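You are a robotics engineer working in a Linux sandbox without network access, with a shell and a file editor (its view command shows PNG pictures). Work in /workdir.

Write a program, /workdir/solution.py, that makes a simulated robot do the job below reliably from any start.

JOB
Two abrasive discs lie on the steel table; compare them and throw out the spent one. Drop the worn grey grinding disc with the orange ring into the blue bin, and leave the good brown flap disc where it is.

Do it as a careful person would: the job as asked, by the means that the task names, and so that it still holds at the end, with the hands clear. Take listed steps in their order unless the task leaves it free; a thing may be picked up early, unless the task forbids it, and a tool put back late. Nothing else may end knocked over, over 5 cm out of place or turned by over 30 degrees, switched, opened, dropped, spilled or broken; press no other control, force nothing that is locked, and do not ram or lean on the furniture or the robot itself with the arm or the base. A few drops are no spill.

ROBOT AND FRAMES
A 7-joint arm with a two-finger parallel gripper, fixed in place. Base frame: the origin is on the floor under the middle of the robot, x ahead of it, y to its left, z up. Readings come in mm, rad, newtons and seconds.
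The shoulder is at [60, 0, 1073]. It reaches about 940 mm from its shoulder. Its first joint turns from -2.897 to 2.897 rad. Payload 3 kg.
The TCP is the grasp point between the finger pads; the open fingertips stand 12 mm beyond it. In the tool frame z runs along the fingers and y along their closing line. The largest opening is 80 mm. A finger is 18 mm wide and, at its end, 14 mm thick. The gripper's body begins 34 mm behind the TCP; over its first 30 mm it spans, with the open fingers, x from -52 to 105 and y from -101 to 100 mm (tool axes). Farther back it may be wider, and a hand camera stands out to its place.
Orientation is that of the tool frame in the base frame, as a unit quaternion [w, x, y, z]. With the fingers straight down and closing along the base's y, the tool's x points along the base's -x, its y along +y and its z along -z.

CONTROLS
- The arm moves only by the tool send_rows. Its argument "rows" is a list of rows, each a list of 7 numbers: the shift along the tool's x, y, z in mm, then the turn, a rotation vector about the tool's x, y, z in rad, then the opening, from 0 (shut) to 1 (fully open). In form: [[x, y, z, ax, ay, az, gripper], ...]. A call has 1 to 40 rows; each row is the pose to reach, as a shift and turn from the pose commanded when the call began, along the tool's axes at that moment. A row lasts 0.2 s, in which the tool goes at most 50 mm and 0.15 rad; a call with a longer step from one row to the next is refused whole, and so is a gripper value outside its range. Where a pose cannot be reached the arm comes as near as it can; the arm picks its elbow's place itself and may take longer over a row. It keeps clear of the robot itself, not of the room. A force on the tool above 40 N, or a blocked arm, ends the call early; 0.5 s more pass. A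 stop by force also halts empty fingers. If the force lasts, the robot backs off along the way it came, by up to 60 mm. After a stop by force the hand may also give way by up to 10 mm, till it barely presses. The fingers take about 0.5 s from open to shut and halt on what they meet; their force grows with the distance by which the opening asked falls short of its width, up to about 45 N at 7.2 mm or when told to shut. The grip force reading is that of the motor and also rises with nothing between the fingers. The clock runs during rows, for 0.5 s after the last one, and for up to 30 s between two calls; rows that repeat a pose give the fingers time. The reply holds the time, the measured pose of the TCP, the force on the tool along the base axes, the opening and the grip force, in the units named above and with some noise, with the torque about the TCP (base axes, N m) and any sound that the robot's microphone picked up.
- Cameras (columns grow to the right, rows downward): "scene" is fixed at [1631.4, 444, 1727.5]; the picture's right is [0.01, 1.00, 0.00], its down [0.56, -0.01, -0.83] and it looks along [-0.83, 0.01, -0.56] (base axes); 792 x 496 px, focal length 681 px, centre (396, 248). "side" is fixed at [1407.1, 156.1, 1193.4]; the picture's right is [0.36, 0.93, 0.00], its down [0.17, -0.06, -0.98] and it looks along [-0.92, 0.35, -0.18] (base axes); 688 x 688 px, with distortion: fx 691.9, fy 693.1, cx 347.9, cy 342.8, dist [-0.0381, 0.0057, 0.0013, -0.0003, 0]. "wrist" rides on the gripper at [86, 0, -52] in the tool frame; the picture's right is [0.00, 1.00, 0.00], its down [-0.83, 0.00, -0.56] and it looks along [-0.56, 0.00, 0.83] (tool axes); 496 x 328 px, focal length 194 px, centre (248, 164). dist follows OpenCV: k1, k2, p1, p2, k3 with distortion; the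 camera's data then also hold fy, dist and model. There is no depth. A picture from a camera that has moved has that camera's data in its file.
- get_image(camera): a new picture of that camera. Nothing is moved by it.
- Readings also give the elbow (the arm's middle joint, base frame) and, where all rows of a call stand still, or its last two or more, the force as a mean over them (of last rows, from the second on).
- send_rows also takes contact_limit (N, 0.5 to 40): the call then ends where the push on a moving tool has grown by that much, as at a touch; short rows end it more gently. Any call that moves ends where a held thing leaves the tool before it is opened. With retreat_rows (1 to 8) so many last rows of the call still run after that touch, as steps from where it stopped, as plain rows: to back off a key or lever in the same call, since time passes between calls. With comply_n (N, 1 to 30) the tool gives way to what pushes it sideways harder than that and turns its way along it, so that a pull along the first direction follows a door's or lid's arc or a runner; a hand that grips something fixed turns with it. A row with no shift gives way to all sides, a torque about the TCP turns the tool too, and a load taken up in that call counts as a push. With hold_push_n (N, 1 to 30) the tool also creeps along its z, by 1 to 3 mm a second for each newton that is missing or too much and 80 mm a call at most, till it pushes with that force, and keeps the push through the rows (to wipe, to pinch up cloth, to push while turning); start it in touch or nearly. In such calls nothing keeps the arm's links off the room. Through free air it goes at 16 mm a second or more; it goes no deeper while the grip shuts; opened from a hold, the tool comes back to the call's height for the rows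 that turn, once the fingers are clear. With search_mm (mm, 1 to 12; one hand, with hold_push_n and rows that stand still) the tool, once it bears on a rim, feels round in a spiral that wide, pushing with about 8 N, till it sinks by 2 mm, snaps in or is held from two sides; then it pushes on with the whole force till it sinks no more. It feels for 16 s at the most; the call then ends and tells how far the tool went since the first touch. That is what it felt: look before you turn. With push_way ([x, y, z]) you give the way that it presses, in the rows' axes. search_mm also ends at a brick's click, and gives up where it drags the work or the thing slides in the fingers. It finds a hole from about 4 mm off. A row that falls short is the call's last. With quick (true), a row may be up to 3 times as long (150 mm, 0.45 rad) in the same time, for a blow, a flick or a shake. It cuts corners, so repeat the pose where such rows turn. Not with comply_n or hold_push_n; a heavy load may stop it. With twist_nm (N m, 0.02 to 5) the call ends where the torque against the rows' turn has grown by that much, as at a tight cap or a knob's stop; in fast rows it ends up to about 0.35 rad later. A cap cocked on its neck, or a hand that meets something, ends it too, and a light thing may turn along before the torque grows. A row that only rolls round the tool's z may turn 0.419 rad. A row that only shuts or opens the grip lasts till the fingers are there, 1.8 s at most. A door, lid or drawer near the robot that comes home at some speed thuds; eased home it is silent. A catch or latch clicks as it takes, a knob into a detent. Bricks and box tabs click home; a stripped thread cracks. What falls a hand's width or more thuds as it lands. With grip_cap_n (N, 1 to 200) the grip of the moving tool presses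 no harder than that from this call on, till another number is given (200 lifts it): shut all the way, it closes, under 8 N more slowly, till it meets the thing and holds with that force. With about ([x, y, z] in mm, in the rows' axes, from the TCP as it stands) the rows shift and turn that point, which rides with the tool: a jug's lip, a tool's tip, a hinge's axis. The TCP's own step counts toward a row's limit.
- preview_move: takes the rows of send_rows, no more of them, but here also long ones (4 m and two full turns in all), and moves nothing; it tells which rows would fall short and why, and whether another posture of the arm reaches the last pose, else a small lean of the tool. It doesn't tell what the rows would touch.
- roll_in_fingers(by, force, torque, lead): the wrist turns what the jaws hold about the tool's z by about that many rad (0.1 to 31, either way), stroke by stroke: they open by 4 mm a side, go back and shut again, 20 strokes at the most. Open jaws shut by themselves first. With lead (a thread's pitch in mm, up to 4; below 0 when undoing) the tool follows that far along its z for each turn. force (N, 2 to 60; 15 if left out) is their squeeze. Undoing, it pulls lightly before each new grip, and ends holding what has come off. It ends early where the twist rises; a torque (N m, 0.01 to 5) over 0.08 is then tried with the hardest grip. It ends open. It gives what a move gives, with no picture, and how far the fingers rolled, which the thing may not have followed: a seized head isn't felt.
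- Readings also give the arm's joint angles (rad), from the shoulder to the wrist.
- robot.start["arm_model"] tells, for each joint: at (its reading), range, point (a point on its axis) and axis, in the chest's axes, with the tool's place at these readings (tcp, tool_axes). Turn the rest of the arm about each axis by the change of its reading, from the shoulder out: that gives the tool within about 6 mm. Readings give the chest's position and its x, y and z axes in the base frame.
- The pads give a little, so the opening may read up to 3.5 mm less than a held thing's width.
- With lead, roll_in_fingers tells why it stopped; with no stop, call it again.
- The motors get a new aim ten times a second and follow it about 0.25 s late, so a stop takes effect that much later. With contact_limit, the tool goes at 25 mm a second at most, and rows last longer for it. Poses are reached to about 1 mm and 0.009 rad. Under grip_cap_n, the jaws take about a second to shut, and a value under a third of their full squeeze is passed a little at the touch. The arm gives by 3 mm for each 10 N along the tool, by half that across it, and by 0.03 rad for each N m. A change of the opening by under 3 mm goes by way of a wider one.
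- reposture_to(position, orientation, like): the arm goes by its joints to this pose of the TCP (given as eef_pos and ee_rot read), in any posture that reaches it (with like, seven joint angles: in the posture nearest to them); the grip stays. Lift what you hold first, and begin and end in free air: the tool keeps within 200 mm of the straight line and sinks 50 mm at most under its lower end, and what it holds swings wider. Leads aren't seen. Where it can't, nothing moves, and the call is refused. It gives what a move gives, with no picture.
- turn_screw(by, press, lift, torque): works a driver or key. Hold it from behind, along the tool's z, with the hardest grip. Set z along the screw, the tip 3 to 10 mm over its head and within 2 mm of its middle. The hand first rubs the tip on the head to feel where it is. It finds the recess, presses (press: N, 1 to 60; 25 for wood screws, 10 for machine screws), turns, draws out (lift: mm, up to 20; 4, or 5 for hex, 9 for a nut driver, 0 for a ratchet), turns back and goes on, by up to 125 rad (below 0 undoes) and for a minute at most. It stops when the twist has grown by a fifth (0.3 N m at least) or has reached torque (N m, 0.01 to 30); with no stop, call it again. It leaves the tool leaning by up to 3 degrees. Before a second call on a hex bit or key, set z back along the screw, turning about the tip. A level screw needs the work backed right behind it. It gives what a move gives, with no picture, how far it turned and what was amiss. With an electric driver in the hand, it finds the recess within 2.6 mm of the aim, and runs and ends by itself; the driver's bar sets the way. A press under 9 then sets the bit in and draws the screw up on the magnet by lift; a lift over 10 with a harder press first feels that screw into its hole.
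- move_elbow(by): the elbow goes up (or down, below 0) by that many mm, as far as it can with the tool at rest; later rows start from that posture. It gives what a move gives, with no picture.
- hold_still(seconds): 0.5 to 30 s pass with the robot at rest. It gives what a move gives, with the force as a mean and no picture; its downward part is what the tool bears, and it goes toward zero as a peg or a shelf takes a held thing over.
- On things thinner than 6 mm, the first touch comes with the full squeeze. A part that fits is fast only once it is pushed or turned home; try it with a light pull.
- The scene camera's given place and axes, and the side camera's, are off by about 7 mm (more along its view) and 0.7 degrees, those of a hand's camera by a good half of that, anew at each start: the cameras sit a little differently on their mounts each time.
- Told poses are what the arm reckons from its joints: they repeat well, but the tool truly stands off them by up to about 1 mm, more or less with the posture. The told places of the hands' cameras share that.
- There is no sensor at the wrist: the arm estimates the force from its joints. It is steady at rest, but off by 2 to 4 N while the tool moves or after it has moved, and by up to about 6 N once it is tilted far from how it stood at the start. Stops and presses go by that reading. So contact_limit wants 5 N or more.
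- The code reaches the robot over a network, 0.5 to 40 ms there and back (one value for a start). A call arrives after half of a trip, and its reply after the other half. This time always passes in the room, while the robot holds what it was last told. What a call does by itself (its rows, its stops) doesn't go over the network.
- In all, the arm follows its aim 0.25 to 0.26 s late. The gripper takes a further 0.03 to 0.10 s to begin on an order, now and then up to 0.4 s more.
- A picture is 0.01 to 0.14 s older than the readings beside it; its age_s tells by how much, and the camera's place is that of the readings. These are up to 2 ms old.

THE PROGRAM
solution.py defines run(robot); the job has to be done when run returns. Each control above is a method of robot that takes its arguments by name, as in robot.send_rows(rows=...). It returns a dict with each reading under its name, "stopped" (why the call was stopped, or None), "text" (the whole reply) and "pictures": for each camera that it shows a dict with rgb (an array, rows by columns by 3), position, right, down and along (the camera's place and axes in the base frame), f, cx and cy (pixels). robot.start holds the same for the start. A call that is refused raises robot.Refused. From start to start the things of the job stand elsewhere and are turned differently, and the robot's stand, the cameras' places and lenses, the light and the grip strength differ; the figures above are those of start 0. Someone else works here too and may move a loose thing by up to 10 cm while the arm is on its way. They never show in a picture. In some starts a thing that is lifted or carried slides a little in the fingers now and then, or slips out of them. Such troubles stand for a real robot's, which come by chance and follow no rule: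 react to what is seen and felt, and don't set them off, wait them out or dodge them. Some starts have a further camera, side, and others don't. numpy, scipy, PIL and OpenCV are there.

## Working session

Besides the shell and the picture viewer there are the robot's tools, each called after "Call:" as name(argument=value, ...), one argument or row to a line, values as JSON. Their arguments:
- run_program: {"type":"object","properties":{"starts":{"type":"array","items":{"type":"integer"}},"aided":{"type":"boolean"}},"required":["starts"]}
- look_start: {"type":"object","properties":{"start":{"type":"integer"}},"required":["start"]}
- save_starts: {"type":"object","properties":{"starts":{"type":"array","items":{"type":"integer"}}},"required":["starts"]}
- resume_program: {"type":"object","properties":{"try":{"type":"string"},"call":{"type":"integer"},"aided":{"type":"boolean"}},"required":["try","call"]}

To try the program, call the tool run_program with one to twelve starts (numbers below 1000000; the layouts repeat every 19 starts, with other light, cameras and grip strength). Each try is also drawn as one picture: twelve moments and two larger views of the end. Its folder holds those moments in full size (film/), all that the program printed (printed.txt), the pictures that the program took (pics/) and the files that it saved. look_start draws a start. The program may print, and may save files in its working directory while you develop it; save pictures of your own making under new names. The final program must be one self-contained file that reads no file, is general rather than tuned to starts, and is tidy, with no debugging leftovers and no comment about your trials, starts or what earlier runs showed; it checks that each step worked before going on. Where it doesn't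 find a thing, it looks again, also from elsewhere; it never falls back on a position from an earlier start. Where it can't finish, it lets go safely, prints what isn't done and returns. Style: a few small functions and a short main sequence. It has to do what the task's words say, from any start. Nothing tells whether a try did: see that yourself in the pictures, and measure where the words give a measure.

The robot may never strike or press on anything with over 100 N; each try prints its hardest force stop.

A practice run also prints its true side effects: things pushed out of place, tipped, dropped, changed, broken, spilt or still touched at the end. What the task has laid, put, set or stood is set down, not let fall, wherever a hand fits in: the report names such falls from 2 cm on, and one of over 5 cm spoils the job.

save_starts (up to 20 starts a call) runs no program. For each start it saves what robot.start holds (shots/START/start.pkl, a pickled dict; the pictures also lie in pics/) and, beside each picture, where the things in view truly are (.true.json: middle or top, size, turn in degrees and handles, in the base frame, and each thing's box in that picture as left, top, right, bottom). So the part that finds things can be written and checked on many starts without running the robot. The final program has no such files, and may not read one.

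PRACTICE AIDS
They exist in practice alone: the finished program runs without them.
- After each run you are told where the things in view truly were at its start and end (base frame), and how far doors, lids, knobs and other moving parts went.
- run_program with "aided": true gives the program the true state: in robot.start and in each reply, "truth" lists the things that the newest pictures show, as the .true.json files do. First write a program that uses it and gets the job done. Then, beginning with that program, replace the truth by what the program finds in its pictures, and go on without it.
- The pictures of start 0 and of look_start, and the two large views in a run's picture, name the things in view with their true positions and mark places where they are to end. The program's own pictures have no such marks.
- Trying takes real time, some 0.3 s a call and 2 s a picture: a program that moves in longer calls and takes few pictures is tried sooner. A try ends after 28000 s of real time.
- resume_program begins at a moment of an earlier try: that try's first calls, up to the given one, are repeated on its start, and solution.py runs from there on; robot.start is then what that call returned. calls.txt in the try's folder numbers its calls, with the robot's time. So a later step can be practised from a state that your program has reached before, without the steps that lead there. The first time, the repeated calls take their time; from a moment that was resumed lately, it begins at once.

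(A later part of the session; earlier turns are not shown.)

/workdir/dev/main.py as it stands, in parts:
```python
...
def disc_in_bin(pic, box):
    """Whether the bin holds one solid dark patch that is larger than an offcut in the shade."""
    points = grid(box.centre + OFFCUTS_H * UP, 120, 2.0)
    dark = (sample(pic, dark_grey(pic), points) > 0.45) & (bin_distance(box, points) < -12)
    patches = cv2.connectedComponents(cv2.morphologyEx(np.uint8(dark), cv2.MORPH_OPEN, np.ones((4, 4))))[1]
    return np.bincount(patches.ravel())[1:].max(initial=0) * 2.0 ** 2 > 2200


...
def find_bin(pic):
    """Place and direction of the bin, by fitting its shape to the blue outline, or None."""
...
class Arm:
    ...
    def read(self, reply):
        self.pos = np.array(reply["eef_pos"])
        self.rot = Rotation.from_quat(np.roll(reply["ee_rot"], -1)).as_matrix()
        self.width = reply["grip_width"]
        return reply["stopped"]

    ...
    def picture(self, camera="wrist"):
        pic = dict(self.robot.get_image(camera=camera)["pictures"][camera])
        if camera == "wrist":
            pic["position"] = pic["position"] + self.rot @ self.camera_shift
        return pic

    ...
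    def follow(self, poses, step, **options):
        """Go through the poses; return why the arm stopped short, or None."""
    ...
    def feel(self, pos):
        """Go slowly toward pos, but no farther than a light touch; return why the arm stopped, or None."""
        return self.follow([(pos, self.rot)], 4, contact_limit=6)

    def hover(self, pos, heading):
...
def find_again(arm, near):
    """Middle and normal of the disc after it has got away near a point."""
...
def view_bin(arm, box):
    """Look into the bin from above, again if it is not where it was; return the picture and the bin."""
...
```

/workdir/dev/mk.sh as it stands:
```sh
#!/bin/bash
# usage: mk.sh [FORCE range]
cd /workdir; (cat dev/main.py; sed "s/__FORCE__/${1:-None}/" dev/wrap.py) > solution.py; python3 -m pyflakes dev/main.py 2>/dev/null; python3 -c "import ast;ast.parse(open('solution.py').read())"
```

```bash
cd /workdir; tail -17 runs/021_start30016/log.txt | cut -c1-330; grep -h "feel<drop" runs/021_*/log.txt runs/018_*/log.txt | grep STOP | sed 's/.* p //' | cut -c1-62 | awk '{print $3,$5,$6,$7}' | tr '\n' ';'; grep -c . runs/021_start52222/log.txt; grep -n "STOP\|disc_in\|find_fallen\|plan_press" runs/021_start52222/log.txt | cut -c1-200
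```

```text
       find_bin 0.2s Bin(centre=([682. , 528.3, 800. ]), angle=(0.8873581309062131))
       lowest_height 0.0s 922.502662274382
37 send_rows g<follow<feel<drop_into_bin t 66.8 p [675.5, 519.2, 941.9] F [-0.3, -0.1, -1.2] w 9.3 q [0.53, 0.85, 0.24, 1.22, -0.17, 0.84, -1.69] 
      TEXT ['stops so far: 1, the hardest at 40 N']
38 send_rows g<follow<feel<drop_into_bin t 68.7 p [675.9, 520.2, 927.2] F [-0.2, 0.2, 0.1] w 9.3 q [0.53, 0.87, 0.24, 1.22, -0.17, 0.81, -1.69] STOP stopped in row 6: the force on the tool changed by as much as was aske
      TEXT ['stops so far: 1, the hardest at 40 N']
39 send_rows g<set_grip<release<drop_into_bin t 70.2 p [675.8, 520.2, 926.9] F [-0.5, -0.4, -0.4] w 79.5 q [0.53, 0.87, 0.24, 1.23, -0.17, 0.81, -1.69] 
      TEXT ['stops so far: 1, the hardest at 40 N']
40 send_rows g<follow<release<drop_into_bin t 72.7 p [667.3, 510.1, 974.9] F [1.1, 0.2, -1.0] w 79.5 q [0.51, 0.76, 0.26, 1.29, -0.16, 0.85, -1.69] 
      TEXT ['stops so far: 1, the hardest at 40 N']
41 send_rows g<follow<release<drop_into_bin t 74.4 p [667.5, 510.0, 1062.1] F [0.0, -0.4, -0.7] w 79.5 q [0.51, 0.7, 0.28, 1.17, -0.15, 1.04, -1.7] 
      TEXT ['stops so far: 1, the hardest at 40 N']
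42 send_rows g<follow<move<hover t 75.7 p [660.4, 482.0, 1070.9] F [0.7, 1.2, -1.1] w 79.5 q [0.53, 0.75, 0.25, 1.0, -0.18, 1.33, -1.72] 
      TEXT ['stops so far: 1, the hardest at 40 N']
43 get_image {'camera': 'wrist'} g<picture<view_bin<throw_out [('worn', [659.0, 500.0, 827.0], 126.0, 0), ('offc', [682.0, 529.0, 862.0], 141.0, 0), ('four', [584.0, 719.0, 803.0], -177.0, 0), ('plyw', [649.0, 475.0, 813.0], 152.0, 0), ('plyw', [667.0, 546.0, 813.0], 115.0, 0), ('plyw', [728.0, 563.0, 813.0], 161.0, 0)]
       find_bin 0.1s Bin(centre=([681.9, 527.4, 800. ]), angle=(0.8881254093963394))
       disc_in_bin 0.0s True
926.9] [-0.4, -0.2, -0.1];925.3] [2.3, 0.8, 2.5];927.1] [-0.6, 0.2, 0.9];926.3] [0.4, -0.2, 0.1];927.3] [0.9, -1.1, -0.6];926.7] [0.6, 1.3, -0.1];927.2] [-0.2, 0.2, 0.1];928.0] [3.2, 2.6, 0.2];926.1] [1.3, -0.9, 0.1];926.0] [0.1, 1.3, 0.2];927.4] [-2.3, 1.5, -0.4];927.9] [-0.6, -0.1, 0.5];925.4] [2.4, -0.2, 1.1];926.3] [0.4, -0.4, 0.9];927.0] [0.4, 0.0, 0.3];926.8] [-0.6, 0.3, 2.0];927.2] [0.5, -1.7, 2.0];929.5] [0.3, -0.1, 0.2];928.3] [0.6, -0.3, 1.7];88
22:       plan_press 0.3s (([0., 0., 0.]), ([0.7, 0.7, 0. ]))
25:13 send_rows g<follow<feel<drag t 23.4 p [381.1, 640.8, 822.3] F [-0.7, -0.7, 1.5] w 7.4 q [1.07, 0.83, 0.04, 1.48, -0.04, 0.84, 0.33] STOP stopped in row 27: the force on the tool changed by as mu
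38:       plan_press 0.3s (([0., 0., 0.]), ([0.7, 0.7, 0. ]))
41:22 send_rows g<follow<feel<drag t 39.8 p [337.2, 595.9, 822.2] F [-1.2, -1.4, 0.7] w 8.7 q [1.09, 0.67, 0.05, 1.78, -0.04, 0.7, 0.37] STOP stopped in row 27: the force on the tool changed by as muc
88:       disc_in_bin 0.0s True
```

```bash
cd /workdir; grep -n -m1 -B9 -A5 "stops so far" runs/021_start30016/log.txt | cut -c1-420; grep -n "set_grip<take_rim" -A8 runs/021_start52222/log.txt | cut -c1-170
```

```text
17-       best_circle 0.0s (([430.7, 580.9, 807. ]), (0.3502343))
18-       find_edge 0.4s Edge(inward=([0.7, 0.7, 0. ]), along=([-0.7,  0.7,  0. ]), point=([353.2, 504.2, 800. ]), extent=([-225.6,  225.6]))
19-       find_bin 0.2s Bin(centre=([673.7, 523.1, 800. ]), angle=(-2.2606961534825545))
20-       find_clutter 0.0s 417
21-       plan_route 0.0s [[430.7 580.9 807. ] [430.7 580.9 807. ] [363.9 528.9 807. ]]
22-       plan_press 0.3s (([0., 0., 0.]), ([0.7, 0.7, 0. ]))
23-11 send_rows g<follow<move<hover t 16.3 p [430.7, 581.6, 951.1] F [0.6, -0.1, -1.0] w 7.5 q [0.95, 0.55, 0.07, 1.6, -0.04, 0.99, 0.25] 
24-12 send_rows g<follow<move<drag t 17.4 p [430.8, 580.4, 917.2] F [1.0, 0.0, 0.7] w 7.5 q [0.95, 0.59, 0.07, 1.63, -0.04, 0.92, 0.25] 
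25-13 send_rows g<follow<feel<drag t 23.0 p [430.4, 580.6, 822.2] F [1.9, 0.7, 0.8] w 7.5 q [0.97, 0.75, 0.04, 1.63, -0.04, 0.76, 0.24] STOP stopped in row 26: the force on the tool passed its limit at 40 N (the
26:      TEXT ['stops so far: 1, the hardest at 40 N']
27-14 get_image {'camera': 'wrist'} g<picture<drag<slide_to_edge [('worn', [436.0, 586.0, 805.0], 117.0, 0), ('offc', [682.0, 529.0, 862.0], 141.0, 0), ('four', [584.0, 719.0, 803.0], -177.0, 0), ('plyw', [666.0, 542.0, 813.0], 116.0, 0), ('plyw', [652.0, 476.0, 813.0], 153.0, 0), ('plyw', [728.0, 563.0, 813.0], 161.0, 0)]
28-       best_circle 0.0s (([430.7, 581.6, 807. ]), (0.31908387))
29-15 send_rows g<follow<move<drag t 26.6 p [367.1, 531.1, 822.2] F [6.4, 2.6, 10.4] w 7.5 q [1.0, 0.56, 0.04, 1.98, -0.05, 0.59, 0.3] 
30-      TEXT ['stops so far: 1, the hardest at 40 N']
31-16 send_rows g<follow<move<drag t 27.7 p [364.5, 529.2, 830.7] F [0.9, 0.2, -0.3] w 7.5 q [1.0, 0.54, 0.05, 1.99, -0.04, 0.62, 0.3] 
66:37 send_rows g<set_grip<take_rim<pinch t 62.3 p [288.0, 556.3, 805.1] F [-1.1, 0.0, 3.3] w 9.4 q [1.52, 0.72, -0.14, 2.25, -2.51, 1.38, 1.55] 
67-38 send_rows g<follow<move<swing_upright t 63.6 p [288.4, 555.1, 826.4] F [0.5, 2.2, -0.4] w 9.4 q [1.54, 0.66, -0.17, 2.29, -2.51, 1.34, 1.54] 
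68-39 send_rows g<follow<move<swing_upright t 68.9 p [372.6, 644.0, 1062.9] F [-0.3, -0.5, -2.6] w 9.4 q [0.83, 0.57, 0.4, 1.32, -0.23, 1.28, -1.13] 
69-       drop_pose 0.0s (([ 715.1,  376.5, 1061.5]), ([[-0.7, -0.7,  0.2],       [-0.7,  0.7, -0.2],       [-0. , -0.3, -1. ]]))
70-40 send_rows g<follow<move<hover t 73.3 p [723.3, 370.6, 1063.8] F [-0.1, -1.0, -2.2] w 9.4 q [0.49, 0.78, 0.05, 0.92, -0.04, 1.45, -0.3] 
71-41 send_rows g<follow<move<hover t 74.4 p [709.8, 354.2, 1071.1] F [0.6, -1.4, -1.8] w 9.4 q [0.47, 0.66, 0.05, 1.11, -0.03, 1.37, -0.31] 
72-42 get_image {'camera': 'wrist'} g<picture<view_bin<drop_into_bin [('worn', [709.0, 353.0, 1026.0], -133.0, 90), ('offc', [728.0, 376.0, 862.0], 47.0, 0), ('four', [64
73-       find_bin 0.3s Bin(centre=([725.9, 373.3, 800. ]), angle=(2.395707838754931))
74-       drop_pose 0.0s (([ 718. ,  380.6, 1061.5]), ([[-0.7, -0.7,  0.2],       [-0.7,  0.7, -0.2],       [-0. , -0.3, -1. ]]))
```

```bash
cd /workdir; python3 - <<'E'
s=open('dev/main.py').read()
a='''        return self.follow([(pos, self.rot)], 4, contact_limit=6)
'''
b='''        near = pos + 20 * (self.pos - pos) / norm(self.pos - pos)
        return self.follow([(near, self.rot)], 4, contact_limit=6) or self.follow([(pos, self.rot)], 2, contact_limit=6)
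'''
assert s.count(a)==1
open('dev/main.py','w').write(s.replace(a,b))
E
dev/mk.sh; cat >> solution.py <<'E'

_survey=survey
def survey(arm):
    global survey
    survey=_survey
    pic=arm.picture(); box=find_bin(pic)
    pic,box=view_bin(arm,box)
    print('in bin?',disc_in_bin(pic,box))
    return find_again(arm,np.array([600.,500,1060]))[0],box
E
sed -i 's/s._rng=np.random.default_rng(.*/s._rng=np.random.default_rng(0)/' solution.py
```

```text
(no output)
```

Call:
resume_program(
  try="runs/020_start52222",
  call=37,
)

```text
start 52222: the program ran to its end; ended at 179 s after 59 calls; force stops 0; side effects: none; picture: runs/022_start52222/film.png
truly, at the start (base frame, mm): worn grinding disc middle [379.0, 645.0, 805.0], turned -31.0 degrees; offcut bin middle [728.0, 376.0, 862.0], turned 47.0 degrees; four-and-a-half-inch coarse flap disc middle [648.0, 660.0, 803.0], turned 37.0 degrees
truly, at the end (base frame, mm): worn grinding disc middle [742.0, 369.0, 825.0], turned 57.0 degrees; offcut bin middle [735.0, 370.0, 862.0], turned 47.0 degrees; four-and-a-half-inch coarse flap disc middle [648.0, 660.0, 803.0], turned 37.0 degrees; plywood offcut middle [764.0, 323.0, 813.0], turned 66.0 degrees; plywood offcut middle [679.0, 408.0, 813.0], turned 57.0 degrees; drill spindle middle [912.0, 489.0, 862.0], turned to -0.0 degrees (shut 0.0, open 360.0); drill tool head middle [1075.0, 312.0, 890.0], turned -133.0 degrees; drill head speed dial middle [1135.0, 245.0, 936.0], turned to -45.0 degrees (shut -45.0, open 45.0)
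truly, parts that move: drill spindle turns from 0 (shut) to 360 (open) degrees: -0 at the start, -0 to -0 on the way, -0 at the end; drill head speed dial turns from -45 (shut) to 45 (open) degrees: -45 at the start, -45 to -45 on the way, -45 at the end; drill head rocker switch turns from -12 (shut) to 12 (open) degrees: -12 at the start, -12 to -12 on the way, -12 at the end
in bin? False
The worn disc is in the bin.
```

```bash
cd /workdir; cp dev/main.py solution.py; cp dev/main.py dev/main_v7.py; awk 'length>120' solution.py; tail -8 solution.py; grep -c "DEV\|_log" solution.py
```

```text
def run(robot):
    try:
        throw_out(Arm(robot))
        print("The worn disc is in the bin.")
    except (Setback, robot.Refused) as setback:
        print(f"Not done, the worn disc was not seen in the bin: {setback}.")
0
```

Call:
run_program(
  starts=[700001,700002,700003,700004,700005,700006,700007,700008,700009,700010,700011,700012],
)

```text
start 700001: the program ran to its end; ended at 82 s after 44 calls; force stops 0; side effects: none; picture: runs/023_start700001/film.png
truly, at the start (base frame, mm): worn grinding disc middle [274.0, 782.0, 805.0], turned 162.0 degrees; offcut bin middle [618.0, 373.0, 862.0], turned -154.0 degrees; four-and-a-half-inch coarse flap disc middle [581.0, 721.0, 803.0], turned 65.0 degrees
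truly, at the end (base frame, mm): worn grinding disc middle [635.0, 347.0, 827.0], turned -122.0 degrees; offcut bin middle [618.0, 373.0, 862.0], turned -154.0 degrees; four-and-a-half-inch coarse flap disc middle [581.0, 721.0, 803.0], turned 65.0 degrees; plywood offcut middle [599.0, 368.0, 813.0], turned -178.0 degrees; plywood offcut middle [607.0, 429.0, 813.0], turned -134.0 degrees; drill spindle middle [841.0, 560.0, 862.0], turned to -0.0 degrees (shut 0.0, open 360.0); drill tool head middle [1005.0, 382.0, 890.0], turned -133.0 degrees
truly, parts that move: drill spindle turns from 0 (shut) to 360 (open) degrees: -0 at the start, -0 to -0 on the way, -0 at the end; drill head speed dial turns from -45 (shut) to 45 (open) degrees: -45 at the start, -45 to -45 on the way, -45 at the end
The worn disc is in the bin.

start 700002: the program ran to its end; ended at 107 s after 52 calls; force stops 0; side effects: none; picture: runs/023_start700002/film.png
truly, at the start (base frame, mm): worn grinding disc middle [370.0, 825.0, 805.0], turned 134.0 degrees; offcut bin middle [491.0, 600.0, 862.0], turned -124.0 degrees; four-and-a-half-inch coarse flap disc middle [643.0, 700.0, 803.0], turned -135.0 degrees
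truly, at the end (base frame, mm): worn grinding disc middle [476.0, 617.0, 825.0], turned 20.0 degrees; offcut bin middle [491.0, 600.0, 862.0], turned -124.0 degrees; four-and-a-half-inch coarse flap disc middle [643.0, 700.0, 803.0], turned -135.0 degrees; plywood offcut middle [546.0, 574.0, 813.0], turned -112.0 degrees; sanding block middle [587.0, 870.0, 815.0], turned -65.0 degrees
The worn disc is in the bin.

start 700003: the program ran to its end; ended at 76 s after 42 calls; force stops 0; side effects: none; picture: runs/023_start700003/film.png
truly, at the start (base frame, mm): worn grinding disc middle [438.0, 580.0, 805.0], turned 73.0 degrees; offcut bin middle [670.0, 419.0, 862.0], turned 117.0 degrees; four-and-a-half-inch coarse flap disc middle [634.0, 667.0, 803.0], turned 147.0 degrees
truly, at the end (base frame, mm): worn grinding disc middle [642.0, 403.0, 827.0], turned 57.0 degrees; offcut bin middle [670.0, 419.0, 862.0], turned 117.0 degrees; four-and-a-half-inch coarse flap disc middle [634.0, 667.0, 803.0], turned 147.0 degrees; plywood offcut middle [675.0, 443.0, 813.0], turned 97.0 degrees; plywood offcut middle [726.0, 430.0, 813.0], turned 137.0 degrees; drill spindle middle [876.0, 525.0, 862.0], turned to -0.0 degrees (shut 0.0, open 360.0); drill tool head middle [1040.0, 347.0, 890.0], turned -133.0 degrees
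truly, parts that move: drill spindle turns from 0 (shut) to 360 (open) degrees: -0 at the start, -0 to -0 on the way, -0 at the end
The worn disc is in the bin.

start 700004: the program ran to its end; ended at 78 s after 42 calls; force stops 0; side effects: none; picture: runs/023_start700004/film.png
truly, at the start (base frame, mm): worn grinding disc middle [421.0, 652.0, 805.0], turned -51.0 degrees; offcut bin middle [621.0, 418.0, 862.0], turned 154.0 degrees; four-and-a-half-inch coarse flap disc middle [608.0, 665.0, 803.0], turned -135.0 degrees
truly, at the end (base frame, mm): worn grinding disc middle [604.0, 382.0, 827.0], turned -33.0 degrees; offcut bin middle [621.0, 418.0, 862.0], turned 154.0 degrees; four-and-a-half-inch coarse flap disc middle [608.0, 665.0, 803.0], turned -135.0 degrees; plywood offcut middle [607.0, 433.0, 813.0], turned 129.0 degrees; plywood offcut middle [659.0, 461.0, 813.0], turned 174.0 degrees; drill spindle middle [911.0, 490.0, 862.0], turned to -0.0 degrees (shut 0.0, open 360.0)
truly, parts that move: drill spindle turns from 0 (shut) to 360 (open) degrees: -0 at the start, -0 to -0 on the way, -0 at the end
The worn disc is in the bin.

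start 700005: the program ran to its end; ended at 100 s after 56 calls; force stops 0; side effects: none; picture: runs/023_start700005/film.png
truly, at the start (base frame, mm): worn grinding disc middle [338.0, 669.0, 805.0], turned 47.0 degrees; offcut bin middle [607.0, 430.0, 862.0], turned -84.0 degrees; four-and-a-half-inch coarse flap disc middle [545.0, 709.0, 803.0], turned 163.0 degrees
truly, at the end (base frame, mm): worn grinding disc middle [587.0, 429.0, 825.0], turned -2.0 degrees; offcut bin middle [607.0, 430.0, 862.0], turned -84.0 degrees; four-and-a-half-inch coarse flap disc middle [545.0, 709.0, 803.0], turned 163.0 degrees; plywood offcut middle [576.0, 396.0, 813.0], turned -152.0 degrees; plywood offcut middle [665.0, 446.0, 813.0], turned -72.0 degrees; plywood offcut middle [550.0, 439.0, 813.0], turned -64.0 degrees; drill spindle middle [806.0, 525.0, 862.0], turned to -0.0 degrees (shut 0.0, open 360.0); drill tool head middle [969.0, 347.0, 890.0], turned -133.0 degrees
truly, parts that move: drill spindle turns from 0 (shut) to 360 (open) degrees: -0 at the start, -0 to -0 on the way, -0 at the end
The worn disc is in the bin.

start 700006: the program ran to its end; ended at 96 s after 52 calls; force stops 0; side effects: none; picture: runs/023_start700006/film.png
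truly, at the start (base frame, mm): worn grinding disc middle [223.0, 762.0, 805.0], turned 25.0 degrees; offcut bin middle [577.0, 475.0, 862.0], turned -30.0 degrees; four-and-a-half-inch coarse flap disc middle [479.0, 692.0, 803.0], turned 26.0 degrees
truly, at the end (base frame, mm): worn grinding disc middle [554.0, 450.0, 827.0], turned 37.0 degrees; offcut bin middle [577.0, 475.0, 862.0], turned -30.0 degrees; four-and-a-half-inch coarse flap disc middle [479.0, 692.0, 803.0], turned 26.0 degrees; plywood offcut middle [594.0, 468.0, 813.0], turned -55.0 degrees; plywood offcut middle [598.0, 532.0, 813.0], turned -18.0 degrees; drill spindle middle [805.0, 525.0, 862.0], turned to -0.0 degrees (shut 0.0, open 360.0)
truly, parts that move: drill spindle turns from 0 (shut) to 360 (open) degrees: -0 at the start, -0 to -0 on the way, -0 at the end
The worn disc is in the bin.

start 700007: the program ran to its end; ended at 82 s after 46 calls; force stops 0; side effects: none; picture: runs/023_start700007/film.png
truly, at the start (base frame, mm): worn grinding disc middle [334.0, 631.0, 805.0], turned 25.0 degrees; offcut bin middle [675.0, 336.0, 862.0], turned 96.0 degrees; four-and-a-half-inch coarse flap disc middle [707.0, 638.0, 803.0], turned -174.0 degrees
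truly, at the end (base frame, mm): worn grinding disc middle [648.0, 326.0, 827.0], turned -12.0 degrees; offcut bin middle [675.0, 336.0, 862.0], turned 96.0 degrees; four-and-a-half-inch coarse flap disc middle [707.0, 638.0, 803.0], turned -174.0 degrees; plywood offcut middle [679.0, 357.0, 813.0], turned 73.0 degrees; plywood offcut middle [732.0, 327.0, 813.0], turned 116.0 degrees; drill spindle middle [841.0, 560.0, 862.0], turned to -0.0 degrees (shut 0.0, open 360.0); drill head speed dial middle [1065.0, 316.0, 936.0], turned to -45.0 degrees (shut -45.0, open 45.0); drill tool head middle [1005.0, 383.0, 890.0], turned -133.0 degrees; drill head rocker switch middle [1099.0, 348.0, 930.0], turned to -12.0 degrees (shut -12.0, open 12.0)
truly, parts that move: drill spindle turns from 0 (shut) to 360 (open) degrees: -0 at the start, -0 to -0 on the way, -0 at the end; drill head speed dial turns from -45 (shut) to 45 (open) degrees: -45 at the start, -45 to -45 on the way, -45 at the end; drill head rocker switch turns from -12 (shut) to 12 (open) degrees: -12 at the start, -12 to -12 on the way, -12 at the end
The worn disc is in the bin.

start 700008: the program ran to its end; ended at 84 s after 46 calls; force stops 0; side effects: none; picture: runs/023_start700008/film.png
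truly, at the start (base frame, mm): worn grinding disc middle [379.0, 645.0, 805.0], turned -31.0 degrees; offcut bin middle [728.0, 376.0, 862.0], turned 47.0 degrees; four-and-a-half-inch coarse flap disc middle [648.0, 660.0, 803.0], turned 37.0 degrees
truly, at the end (base frame, mm): worn grinding disc middle [705.0, 401.0, 827.0], turned -119.0 degrees; offcut bin middle [728.0, 376.0, 862.0], turned 47.0 degrees; four-and-a-half-inch coarse flap disc middle [648.0, 660.0, 803.0], turned 37.0 degrees; plywood offcut middle [748.0, 388.0, 813.0], turned 21.0 degrees; plywood offcut middle [758.0, 328.0, 813.0], turned 67.0 degrees; drill spindle middle [911.0, 490.0, 862.0], turned to -0.0 degrees (shut 0.0, open 360.0); drill tool head middle [1075.0, 312.0, 890.0], turned -133.0 degrees
truly, parts that move: drill spindle turns from 0 (shut) to 360 (open) degrees: -0 at the start, -0 to -0 on the way, -0 at the end; drill head speed dial turns from -45 (shut) to 45 (open) degrees: -45 at the start, -45 to -45 on the way, -45 at the end
The worn disc is in the bin.

start 700009: the program ran to its end; ended at 118 s after 64 calls; force stops 0; side effects: none; picture: runs/023_start700009/film.png
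truly, at the start (base frame, mm): worn grinding disc middle [476.0, 582.0, 805.0], turned -20.0 degrees; offcut bin middle [736.0, 463.0, 862.0], turned 87.0 degrees; four-and-a-half-inch coarse flap disc middle [676.0, 733.0, 803.0], turned -118.0 degrees
truly, at the end (base frame, mm): worn grinding disc middle [712.0, 467.0, 827.0], turned -60.0 degrees; offcut bin middle [736.0, 463.0, 862.0], turned 87.0 degrees; four-and-a-half-inch coarse flap disc middle [676.0, 733.0, 803.0], turned -118.0 degrees; plywood offcut middle [758.0, 484.0, 813.0], turned 62.0 degrees; plywood offcut middle [793.0, 444.0, 813.0], turned 103.0 degrees; drill spindle middle [947.0, 525.0, 862.0], turned to -0.0 degrees (shut 0.0, open 360.0)
truly, parts that move: drill spindle turns from 0 (shut) to 360 (open) degrees: -0 at the start, -0 to -0 on the way, -0 at the end
Looking again: the disc slipped out of the fingers.
The worn disc is in the bin.

start 700010: the program ran to its end; ended at 80 s after 44 calls; force stops 0; side effects: none; picture: runs/023_start700010/film.png
truly, at the start (base frame, mm): worn grinding disc middle [362.0, 595.0, 805.0], turned -70.0 degrees; offcut bin middle [654.0, 234.0, 862.0], turned 55.0 degrees; four-and-a-half-inch coarse flap disc middle [573.0, 629.0, 803.0], turned -135.0 degrees
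truly, at the end (base frame, mm): worn grinding disc middle [620.0, 259.0, 827.0], turned -154.0 degrees; offcut bin middle [654.0, 234.0, 862.0], turned 55.0 degrees; four-and-a-half-inch coarse flap disc middle [573.0, 629.0, 803.0], turned -135.0 degrees; plywood offcut middle [668.0, 249.0, 813.0], turned 30.0 degrees; plywood offcut middle [690.0, 190.0, 813.0], turned 75.0 degrees; drill spindle middle [876.0, 454.0, 862.0], turned to -0.0 degrees (shut 0.0, open 360.0)
truly, parts that move: drill spindle turns from 0 (shut) to 360 (open) degrees: -0 at the start, -0 to -0 on the way, -0 at the end
The worn disc is in the bin.

start 700011: the program ran to its end; ended at 115 s after 61 calls; force stops 0; side effects: none; picture: runs/023_start700011/film.png
truly, at the start (base frame, mm): worn grinding disc middle [352.0, 724.0, 805.0], turned 95.0 degrees; offcut bin middle [707.0, 376.0, 862.0], turned -137.0 degrees; four-and-a-half-inch coarse flap disc middle [579.0, 746.0, 803.0], turned -163.0 degrees
truly, at the end (base frame, mm): worn grinding disc middle [683.0, 406.0, 827.0], turned 20.0 degrees; offcut bin middle [707.0, 376.0, 862.0], turned -137.0 degrees; four-and-a-half-inch coarse flap disc middle [579.0, 746.0, 803.0], turned -163.0 degrees; plywood offcut middle [678.0, 364.0, 813.0], turned -174.0 degrees; plywood offcut middle [755.0, 339.0, 813.0], turned -125.0 degrees; drill spindle middle [841.0, 560.0, 862.0], turned to -0.0 degrees (shut 0.0, open 360.0); drill tool head middle [1005.0, 383.0, 890.0], turned -133.0 degrees; drill head speed dial middle [1065.0, 316.0, 936.0], turned to -45.0 degrees (shut -45.0, open 45.0); drill head rocker switch middle [1099.0, 348.0, 930.0], turned to -12.0 degrees (shut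 -12.0, open 12.0)
truly, parts that move: drill spindle turns from 0 (shut) to 360 (open) degrees: -0 at the start, -0 to -0 on the way, -0 at the end; drill head speed dial turns from -45 (shut) to 45 (open) degrees: -45 at the start, -45 to -45 on the way, -45 at the end; drill head rocker switch turns from -12 (shut) to 12 (open) degrees: -12 at the start, -12 to -12 on the way, -12 at the end; pack one catch turns from 0 (shut) to 9 (open) degrees: -0 at the start, -0 to -0 on the way, -0 at the end
Looking again: the disc slipped out of the fingers.
The worn disc is in the bin.

start 700012: the program ran to its end; ended at 80 s after 44 calls; force stops 0; side effects: none; picture: runs/023_start700012/film.png
truly, at the start (base frame, mm): worn grinding disc middle [322.0, 717.0, 805.0], turned -18.0 degrees; offcut bin middle [581.0, 489.0, 862.0], turned 147.0 degrees; four-and-a-half-inch coarse flap disc middle [578.0, 734.0, 803.0], turned 51.0 degrees
truly, at the end (base frame, mm): worn grinding disc middle [554.0, 456.0, 827.0], turned 8.0 degrees; offcut bin middle [582.0, 489.0, 862.0], turned 147.0 degrees; four-and-a-half-inch coarse flap disc middle [578.0, 734.0, 803.0], turned 51.0 degrees; plywood offcut middle [554.0, 513.0, 813.0], turned 135.0 degrees; plywood offcut middle [624.0, 527.0, 813.0], turned 167.0 degrees; plywood offcut middle [536.0, 433.0, 813.0], turned 165.0 degrees; drill spindle middle [876.0, 525.0, 862.0], turned to -0.0 degrees (shut 0.0, open 360.0)
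truly, parts that move: drill spindle turns from 0 (shut) to 360 (open) degrees: -0 at the start, -0 to -0 on the way, -0 at the end
The worn disc is in the bin.
```

```bash
cd /workdir; cmp solution.py dev/main.py && echo same; wc -l solution.py; python -m py_compile solution.py && echo compiles; grep -nE "open\(|pickle|truth|imwrite|np\.save|np\.load" solution.py; ls runs | tail -3
```

```text
same
728 solution.py
compiles
023_start700010
023_start700011
023_start700012
```

```bash
cd /workdir; cat solution.py | head -400
```

```text
"""Throw the worn grinding disc (grey, with an orange ring) into the blue bin.

The disc is wider than the gripper opens. It is therefore slid under the fingertips until it
overhangs the table's edge, pinched from the side, swung upright and let go low inside the bin.
Lengths are in mm and angles in rad, in the base frame.
"""
from collections import namedtuple
from itertools import chain

import cv2
import numpy as np
from numpy.linalg import norm
from scipy.optimize import least_squares
from scipy.spatial import ConvexHull
from scipy.spatial.distance import cdist
from scipy.spatial.transform import Rotation

UP = np.array([0.0, 0.0, 1.0])
SHOULDER = np.array([60.0, 0.0, 1073.0])
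WRIST_REACH, WRIST_BACK, WRIST_OFFSET = 700.0, 207.0, 88.0
FINGERTIP = 12.0
HAND = np.array([[x, y, -34.0] for x in np.linspace(-52, 105, 9) for y in np.linspace(-101, 101, 9)])

TABLE_Z = 800.0
DISC_R, DISC_H, RING_R, RING_H = 61.5, 9.5, 41.5, 7.0
BIN_RIM, BIN_FOOT, BIN_H = np.array([232.0, 147.0]), np.array([222.0, 136.0]), 125.0
OFFCUTS_H = 22.0

INSET = 25.0  # how far inside the table's edge the disc's middle lies for the pinch
GRIP = 45.0  # from the TCP to the middle of the pinched disc
CARRY_Z = TABLE_Z + BIN_H + GRIP + DISC_R + 30

Bin = namedtuple("Bin", "centre angle")
Edge = namedtuple("Edge", "inward along point extent")


class Setback(Exception):
    """A step did not work out."""


# ---------------------------------------------------------------- geometry

def unit(angle):
    return np.stack([np.cos(angle), np.sin(angle), np.zeros_like(angle)], -1)


def azimuth(vector):
    return np.arctan2(vector[1], vector[0])


def outward(point):
    return unit(azimuth(point - SHOULDER))


def radius(point):
    return norm((point - SHOULDER)[:2])


def shortfall(value, wanted):
    return max(wanted - value, 0)


def toward(way, direction):
    """The way or its opposite, whichever goes more with the direction."""
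    return way * np.copysign(1, way @ direction)


def drawn_in(point, share=1.0):
    """The point, brought nearer where it is too far out for upright fingers."""
    return point - share * shortfall(770, radius(point)) * outward(point)


def at_height(point, z):
    return np.array([point[0], point[1], z])


def grid(centre, span, step):
    axis = np.arange(-span, span + step, step)
    x, y = np.meshgrid(axis, axis)
    return centre + np.stack([x, y, 0 * x], -1)


def tool_frame(z, x):
    """Tool axes with the fingers along z and the hand camera on the side of x."""
    z = z / norm(z)
    y = np.cross(z, x) / norm(np.cross(z, x))
    return np.column_stack([np.cross(y, z), y, z])


def in_reach(pos, z):
    z = z / norm(z)
    wrist = pos - WRIST_BACK * z - WRIST_OFFSET * tool_frame(z, outward(pos))[:, 0]
    return norm(wrist - SHOULDER) < WRIST_REACH


def hand_down(pos, heading):
    """Fingers down, camera looking along heading, leaning outward as far as the reach demands."""
    leans = (slope * outward(pos) - UP for slope in np.arange(0, 0.8, 0.04))
    z = next((z for z in leans if in_reach(pos, z)), 0.8 * outward(pos) - UP)
    return tool_frame(z, -heading)


def spin(pos, heading):
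    """About where the last joint stands with the fingers down and the camera looking along heading."""
    return (azimuth(pos - SHOULDER) - azimuth(heading) + 3.9) % (2 * np.pi) - 3.9


def can_face(pos, heading):
    return -3.35 < spin(pos, heading) < 1.75


def bin_distance(box, points):
    """Level distance of points from the bin's rim, negative inside."""
    axes = unit(np.array([box.angle, box.angle + np.pi / 2]))
    beyond = abs((points - box.centre) @ axes.T) - BIN_RIM / 2
    return norm(np.maximum(beyond, 0), axis=-1) + np.minimum(beyond.max(-1), 0)


# ---------------------------------------------------------------- vision

def project(pic, points):
    offset = points - pic["position"]
    depth = np.maximum(offset @ pic["along"], 1.0)
    x, y = offset @ pic["right"] / depth, offset @ pic["down"] / depth
    k1, k2, p1, p2, k3 = pic.get("dist", np.zeros(5))
    r2 = np.minimum(x * x + y * y, 3)
    gain = 1 + r2 * (k1 + r2 * (k2 + r2 * k3))
    u = x * gain + 2 * p1 * x * y + p2 * (r2 + 2 * x * x)
    v = y * gain + 2 * p2 * x * y + p1 * (r2 + 2 * y * y)
    return np.stack([pic["cx"] + pic["f"] * u, pic["cy"] + pic.get("fy", pic["f"]) * v], -1)


def sample(pic, image, points):
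    """Values of image where a 2-D array of points shows in pic; NaN out of view."""
    pixels = np.clip(project(pic, points), -9, 9999).astype(np.float32)
    return cv2.remap(image, pixels, None, cv2.INTER_LINEAR, borderValue=np.nan)


def channels(pic):
    return cv2.split(cv2.GaussianBlur(pic["rgb"].astype(np.float32), (0, 0), 0.7))


def blueness(pic):
    """Blue against red, with the picture's colour cast taken out."""
    red, _, blue = channels(pic)
    value = (blue - red) / (blue + red + 20)
    return value - np.median(value)


def orangeness(pic):
    red, green, blue = channels(pic)
    return (green - blue) / (red + green + blue + 20)


def dark_grey(pic):
    """Darkness of all that is neither red nor blue; it shows the worn disc, but no flaps and no bin."""
    red, green, blue = channels(pic)
    light = red + green + blue + 20
    tint = (red - 2 * green + blue) / light
    return np.clip(np.log(np.percentile(light, 85) / light), 0, 1) * (tint < np.median(tint) + 0.05)


def circle_contrast(pic, image, centres, normal, on, off):
    """By how much image is higher at the radii `on` round each centre than at the radii `off`."""
    def values(radii, spoke):
        return [sample(pic, image, centres + r * spoke) for r in radii]

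    spokes = unit(np.arange(24) * np.pi / 12) @ tool_frame(normal, np.ones(3)).T
    contrast = [np.min(values(on, spoke), 0) - np.max(values(off, spoke), 0) for spoke in spokes]
    return np.sort(np.tanh(np.nan_to_num(contrast) / 0.3), axis=0)[6:16].mean(0)


def best_circle(pics, feature, near, span, normal, on, off):
    """Middle of the circle within span of near that stands out best in the pictures, and its contrast."""
    images = [feature(pic) for pic in pics]
    for span, step in ((span, 4.0), (8, 1.0)):
        centres = grid(near, span, step)
        score = np.mean([circle_contrast(pic, image, centres, normal, on, off) for pic, image in zip(pics, images)], 0)
        near = centres.reshape(-1, 3)[score.argmax()]
    return centres[score >= score.max() - 0.1 * abs(score.max())].mean(0), score.max()


def find_ring(pic, near, span):
    """Middle of the disc that lies with its orange ring up within span of near, or None."""
    centre, contrast = best_circle([pic], orangeness, at_height(near, TABLE_Z + RING_H), span, UP,
                                   on=[RING_R], off=[RING_R - 10, RING_R + 10])
    return centre if contrast > 0.07 else None


def best_rim(pics, near, span, normal):
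    height = TABLE_Z + (DISC_H / 2 if normal[2] else DISC_R)
    return best_circle(pics, dark_grey, at_height(near, height), span, normal,
                       on=[DISC_R - 13, DISC_R - 6], off=[DISC_R + 7])


def find_disc(pic, near, span):
    """Middle of the worn disc within span of near, or None; upside down it has to lie close by."""
    centre = find_ring(pic, near, span)
    if centre is None:
        centre, contrast = best_rim([pic], near, min(span, 50), UP)
        if contrast < 0.35:
            return None
    return centre


def find_fallen(pics, near):
    """Middle and normal of the disc where it lies or stands on its rim near a point, or None."""
    above_fingers = [{**pic, "rgb": pic["rgb"][:int(1.3 * pic["cy"])]} for pic in pics]
    fits = [(*best_rim(above_fingers, near, 240, normal), normal) for normal in [UP, *unit(np.arange(18) * np.pi / 18)]]
    centre, contrast, normal = max(fits, key=lambda fit: fit[1])
    return (centre, normal) if contrast > 0.4 else None


def disc_in_bin(pic, box):
    """Whether the bin holds one solid dark patch that is larger than an offcut in the shade."""
    points = grid(box.centre + OFFCUTS_H * UP, 120, 2.0)
    dark = (sample(pic, dark_grey(pic), points) > 0.45) & (bin_distance(box, points) < -12)
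    patches = cv2.connectedComponents(cv2.morphologyEx(np.uint8(dark), cv2.MORPH_OPEN, np.ones((4, 4))))[1]
    return np.bincount(patches.ravel())[1:].max(initial=0) * 2.0 ** 2 > 2200


def find_edge(pic, disc):
    """The table's edge before the disc: the innermost long step from dark to light."""
    light = np.where(blueness(pic) > 0.13, np.nan, np.log(sum(channels(pic)) + 20))
    origin = at_height(disc, TABLE_Z)
    depths, sides = np.arange(-380.0, 40.0), np.arange(-240.0, 241.0, 8)

    def steps(angle):
        points = origin + depths[:, None, None] * unit(angle) + sides[:, None] * unit(angle + np.pi / 2)
        band = np.where(np.hypot(depths[:, None], sides) < DISC_R + 5, np.nan, sample(pic, light, points))
        step = band[4:] - band[:-4]
        return np.nan_to_num(step), np.maximum(np.isfinite(step).sum(1), len(sides) / 2)

    def strength(step, seen):
        return np.clip(step, -0.1, 0.6).sum(1) / seen

    angles = azimuth(disc - SHOULDER) + np.radians(np.arange(-60, 60, 0.4))
    angle = max(angles, key=lambda a: strength(*steps(a)).max())
    step, seen = steps(angle)
    lines = np.nonzero((step > 0.12).sum(1) > 0.55 * seen)[0]
    if not len(lines):
        raise Setback("the table's edge is not in sight")
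    line = max(lines[lines > lines[-1] - 7], key=lambda i: step[i].sum())
    ends = np.percentile(sides[step[line] > 0.12], [3, 97])
    return Edge(unit(angle), unit(angle + np.pi / 2), origin + depths[line + 2] * unit(angle), ends)


def beyond_hull(points, corners):
    sides = ConvexHull(corners).equations
    return (points @ sides[:, :2].T + sides[:, 2]).max(1)


def blue_outline(pic):
    """Outermost pixels of the largest blue thing, without those on the picture's border."""
    blue = blueness(pic)
    core = cv2.morphologyEx(np.uint8(blue > 0.3), cv2.MORPH_OPEN, np.ones((3, 3))) > 0
    if core.sum() < 300:
        return np.empty((0, 2))
    groups = cv2.connectedComponents(cv2.dilate(np.uint8(core), np.ones((25, 25))))[1]
    core &= groups == np.bincount(groups[core]).argmax()
    parts = cv2.connectedComponents(cv2.morphologyEx(np.uint8(blue > 0.13), cv2.MORPH_OPEN, np.ones((3, 3))))[1]
    mask = np.uint8(np.isin(parts, parts[core]))
    outline = np.vstack(cv2.findContours(mask, cv2.RETR_EXTERNAL, cv2.CHAIN_APPROX_NONE)[0])[:, 0]
    inside = ((outline > 1) & (outline < np.array(mask.shape[::-1]) - 2)).all(1)
    return outline[inside & (beyond_hull(outline, outline) > -2)]


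def find_bin(pic):
    """Place and direction of the bin, by fitting its shape to the blue outline, or None."""
    outline = blue_outline(pic)
    if len(outline) < 60:
        return None
    u, v = ((outline.min(0) + outline.max(0)) / 2 - (pic["cx"], pic["cy"])) / pic["f"]
    ray = pic["along"] + u * pic["right"] + v * pic["down"]
    if ray[2] > -0.1:
        return None
    depth = (TABLE_Z + BIN_H / 2 - pic["position"][2]) / ray[2]
    guess = at_height(pic["position"] + depth * ray, TABLE_Z)
    signs = np.array([[1, 1], [1, -1], [-1, -1], [-1, 1]]) / 2

    def misfit(p):
        """For the bin's x, y and angle, and the camera's offset along its view."""
        axes = unit(np.array([p[2], p[2] + np.pi / 2]))
        corners = np.vstack([signs * BIN_RIM @ axes + BIN_H * UP, signs * BIN_FOOT @ axes])
        pixels = project(pic, guess + at_height(p, 0) + corners - p[3] * pic["along"])
        return np.append(beyond_hull(outline, pixels) * depth / pic["f"], p[3])

    scale, limits = np.array([1, 1, 0.01, 1]), np.array([150, 150, 9, 25])
    out_of_view = unit(azimuth(ray - pic["along"]))[:2]
    fits = [least_squares(misfit, [*shift * out_of_view, angle, 0], loss="soft_l1", f_scale=1.5, x_scale=scale,
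                          bounds=(-limits, limits)) for angle in np.arange(6) * np.pi / 6 for shift in (0, 80)]
    fit = min(fits, key=lambda f: f.cost)
    pinned_down = np.linalg.svd((fit.jac * scale)[:, :3], compute_uv=False)[-1] > 1
    ambiguous = any(f.cost < 1.5 * fit.cost + 20 and abs(np.sin(f.x[2] - fit.x[2])) > 0.3 for f in fits)
    if np.median(abs(fit.fun)) > 3 or ambiguous or not pinned_down:
        return None
    return Bin(guess + at_height(fit.x, 0), fit.x[2])


def find_clutter(pic, disc, edge):
    """Points of the table near the disc that hold something brown or yellow, like the flap disc."""
    points = grid(at_height(disc, TABLE_Z + 5), 330, 6.0)
    warm = np.nan_to_num(sample(pic, blueness(pic), points)) < -0.2
    warm = cv2.morphologyEx(np.uint8(warm), cv2.MORPH_OPEN, np.ones((2, 2))) > 0
    return points[warm & ((points - edge.point) @ edge.inward > 10) & (norm(points - disc, axis=-1) > DISC_R)]


# ---------------------------------------------------------------- the arm

class Arm:
    """Keeps the latest readings and turns poses in the base frame into calls."""

    def __init__(self, robot):
        self.robot = robot
        self.opening = 1.0
        self.camera_shift = np.zeros(3)
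        self.trail = []  # the poses passed since the fingers last shut or opened
        self.read(robot.start)

    def read(self, reply):
        self.pos = np.array(reply["eef_pos"])
        self.rot = Rotation.from_quat(np.roll(reply["ee_rot"], -1)).as_matrix()
        self.width = reply["grip_width"]
        return reply["stopped"]

    def holds_disc(self):
        return self.opening == 0 and 3 < self.width < 2 * DISC_H

    def picture(self, camera="wrist"):
        pic = dict(self.robot.get_image(camera=camera)["pictures"][camera])
        if camera == "wrist":
            pic["position"] = pic["position"] + self.rot @ self.camera_shift
        return pic

    def path(self, poses, step):
        """Closely spaced poses on straight lines through the given ones."""
        path = [(self.pos, self.rot)]
        for to_pos, to_rot in poses:
            pos, rot = path[-1]
            turn = Rotation.from_matrix(to_rot @ rot.T).as_rotvec()
            count = int(max(norm(to_pos - pos) / step, norm(turn) / 0.09)) + 1
            path += [(pos + f * (to_pos - pos), Rotation.from_rotvec(f * turn).as_matrix() @ rot)
                     for f in np.arange(1, count + 1) / count]
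        return path[1:] + path[-1:]

    def follow(self, poses, step, **options):
        """Go through the poses; return why the arm stopped short, or None."""
        path, held = self.path(poses, step), self.holds_disc()
        for first in range(0, len(path), 30):
            part = path[first:first + 30]
            rows = [[*self.rot.T @ (pos - self.pos), *Rotation.from_matrix(self.rot.T @ rot).as_rotvec(), self.opening]
                    for pos, rot in part]
            stopped = self.read(self.robot.send_rows(rows=np.array(rows).tolist(), **options))
            self.trail += part[:np.argmin([norm(pos - self.pos) for pos, _ in part]) + 1]
            if held and not self.holds_disc():
                return "the disc slipped out of the fingers"
            if stopped or norm(self.pos - part[-1][0]) > 10:
                return stopped or "a move fell short"
        return None

    def move(self, *poses, step=28, **options):
        stopped = self.follow(poses, step, **options)
        if stopped:
            raise Setback(stopped)

    def feel(self, pos):
        """Go slowly toward pos, but no farther than a light touch; return why the arm stopped, or None."""
        near = pos + 20 * (self.pos - pos) / norm(self.pos - pos)
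        return self.follow([(near, self.rot)], 4, contact_limit=6) or self.follow([(pos, self.rot)], 2, contact_limit=6)

    def hover(self, pos, heading):
        """Go to pos with the fingers down, turning the way round that the last joint allows."""
        middle = (self.pos + pos) / 2
        halfway = (spin(self.pos, -self.rot[:, 0]) + spin(pos, heading)) / 2
        self.move((middle, hand_down(middle, unit(azimuth(middle - SHOULDER) - halfway))),
                  (pos, hand_down(pos, heading)))

    def reposture(self, pos, rot, like):
        orientation = np.roll(Rotation.from_matrix(rot).as_quat(), 1)
        stopped = self.read(self.robot.reposture_to(
            position=pos.tolist(), orientation=orientation.tolist(), like=np.array(like).tolist()))
        if stopped or norm(self.pos - pos) > 10:
            raise Setback("the arm did not reach its new posture")

        self.opening = opening
        self.read(self.robot.send_rows(rows=[[0, 0, 0, 0, 0, 0, opening]] * 3))
        self.trail = [(self.pos, self.rot)]


# ---------------------------------------------------------------- looking around

def look_at(arm, point, turn=0.0):
    """A picture of the table round a point, from high up on the robot's side, in the ordinary posture."""
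    heading = unit(azimuth(point - SHOULDER) + turn)
    pos = at_height(point - 130 * heading, TABLE_Z + 330)
    arm.reposture(pos, hand_down(pos, heading), [azimuth(pos - SHOULDER), 0, 0, 1.9, 0, 1.3, spin(pos, heading)])
    return arm.picture()
```

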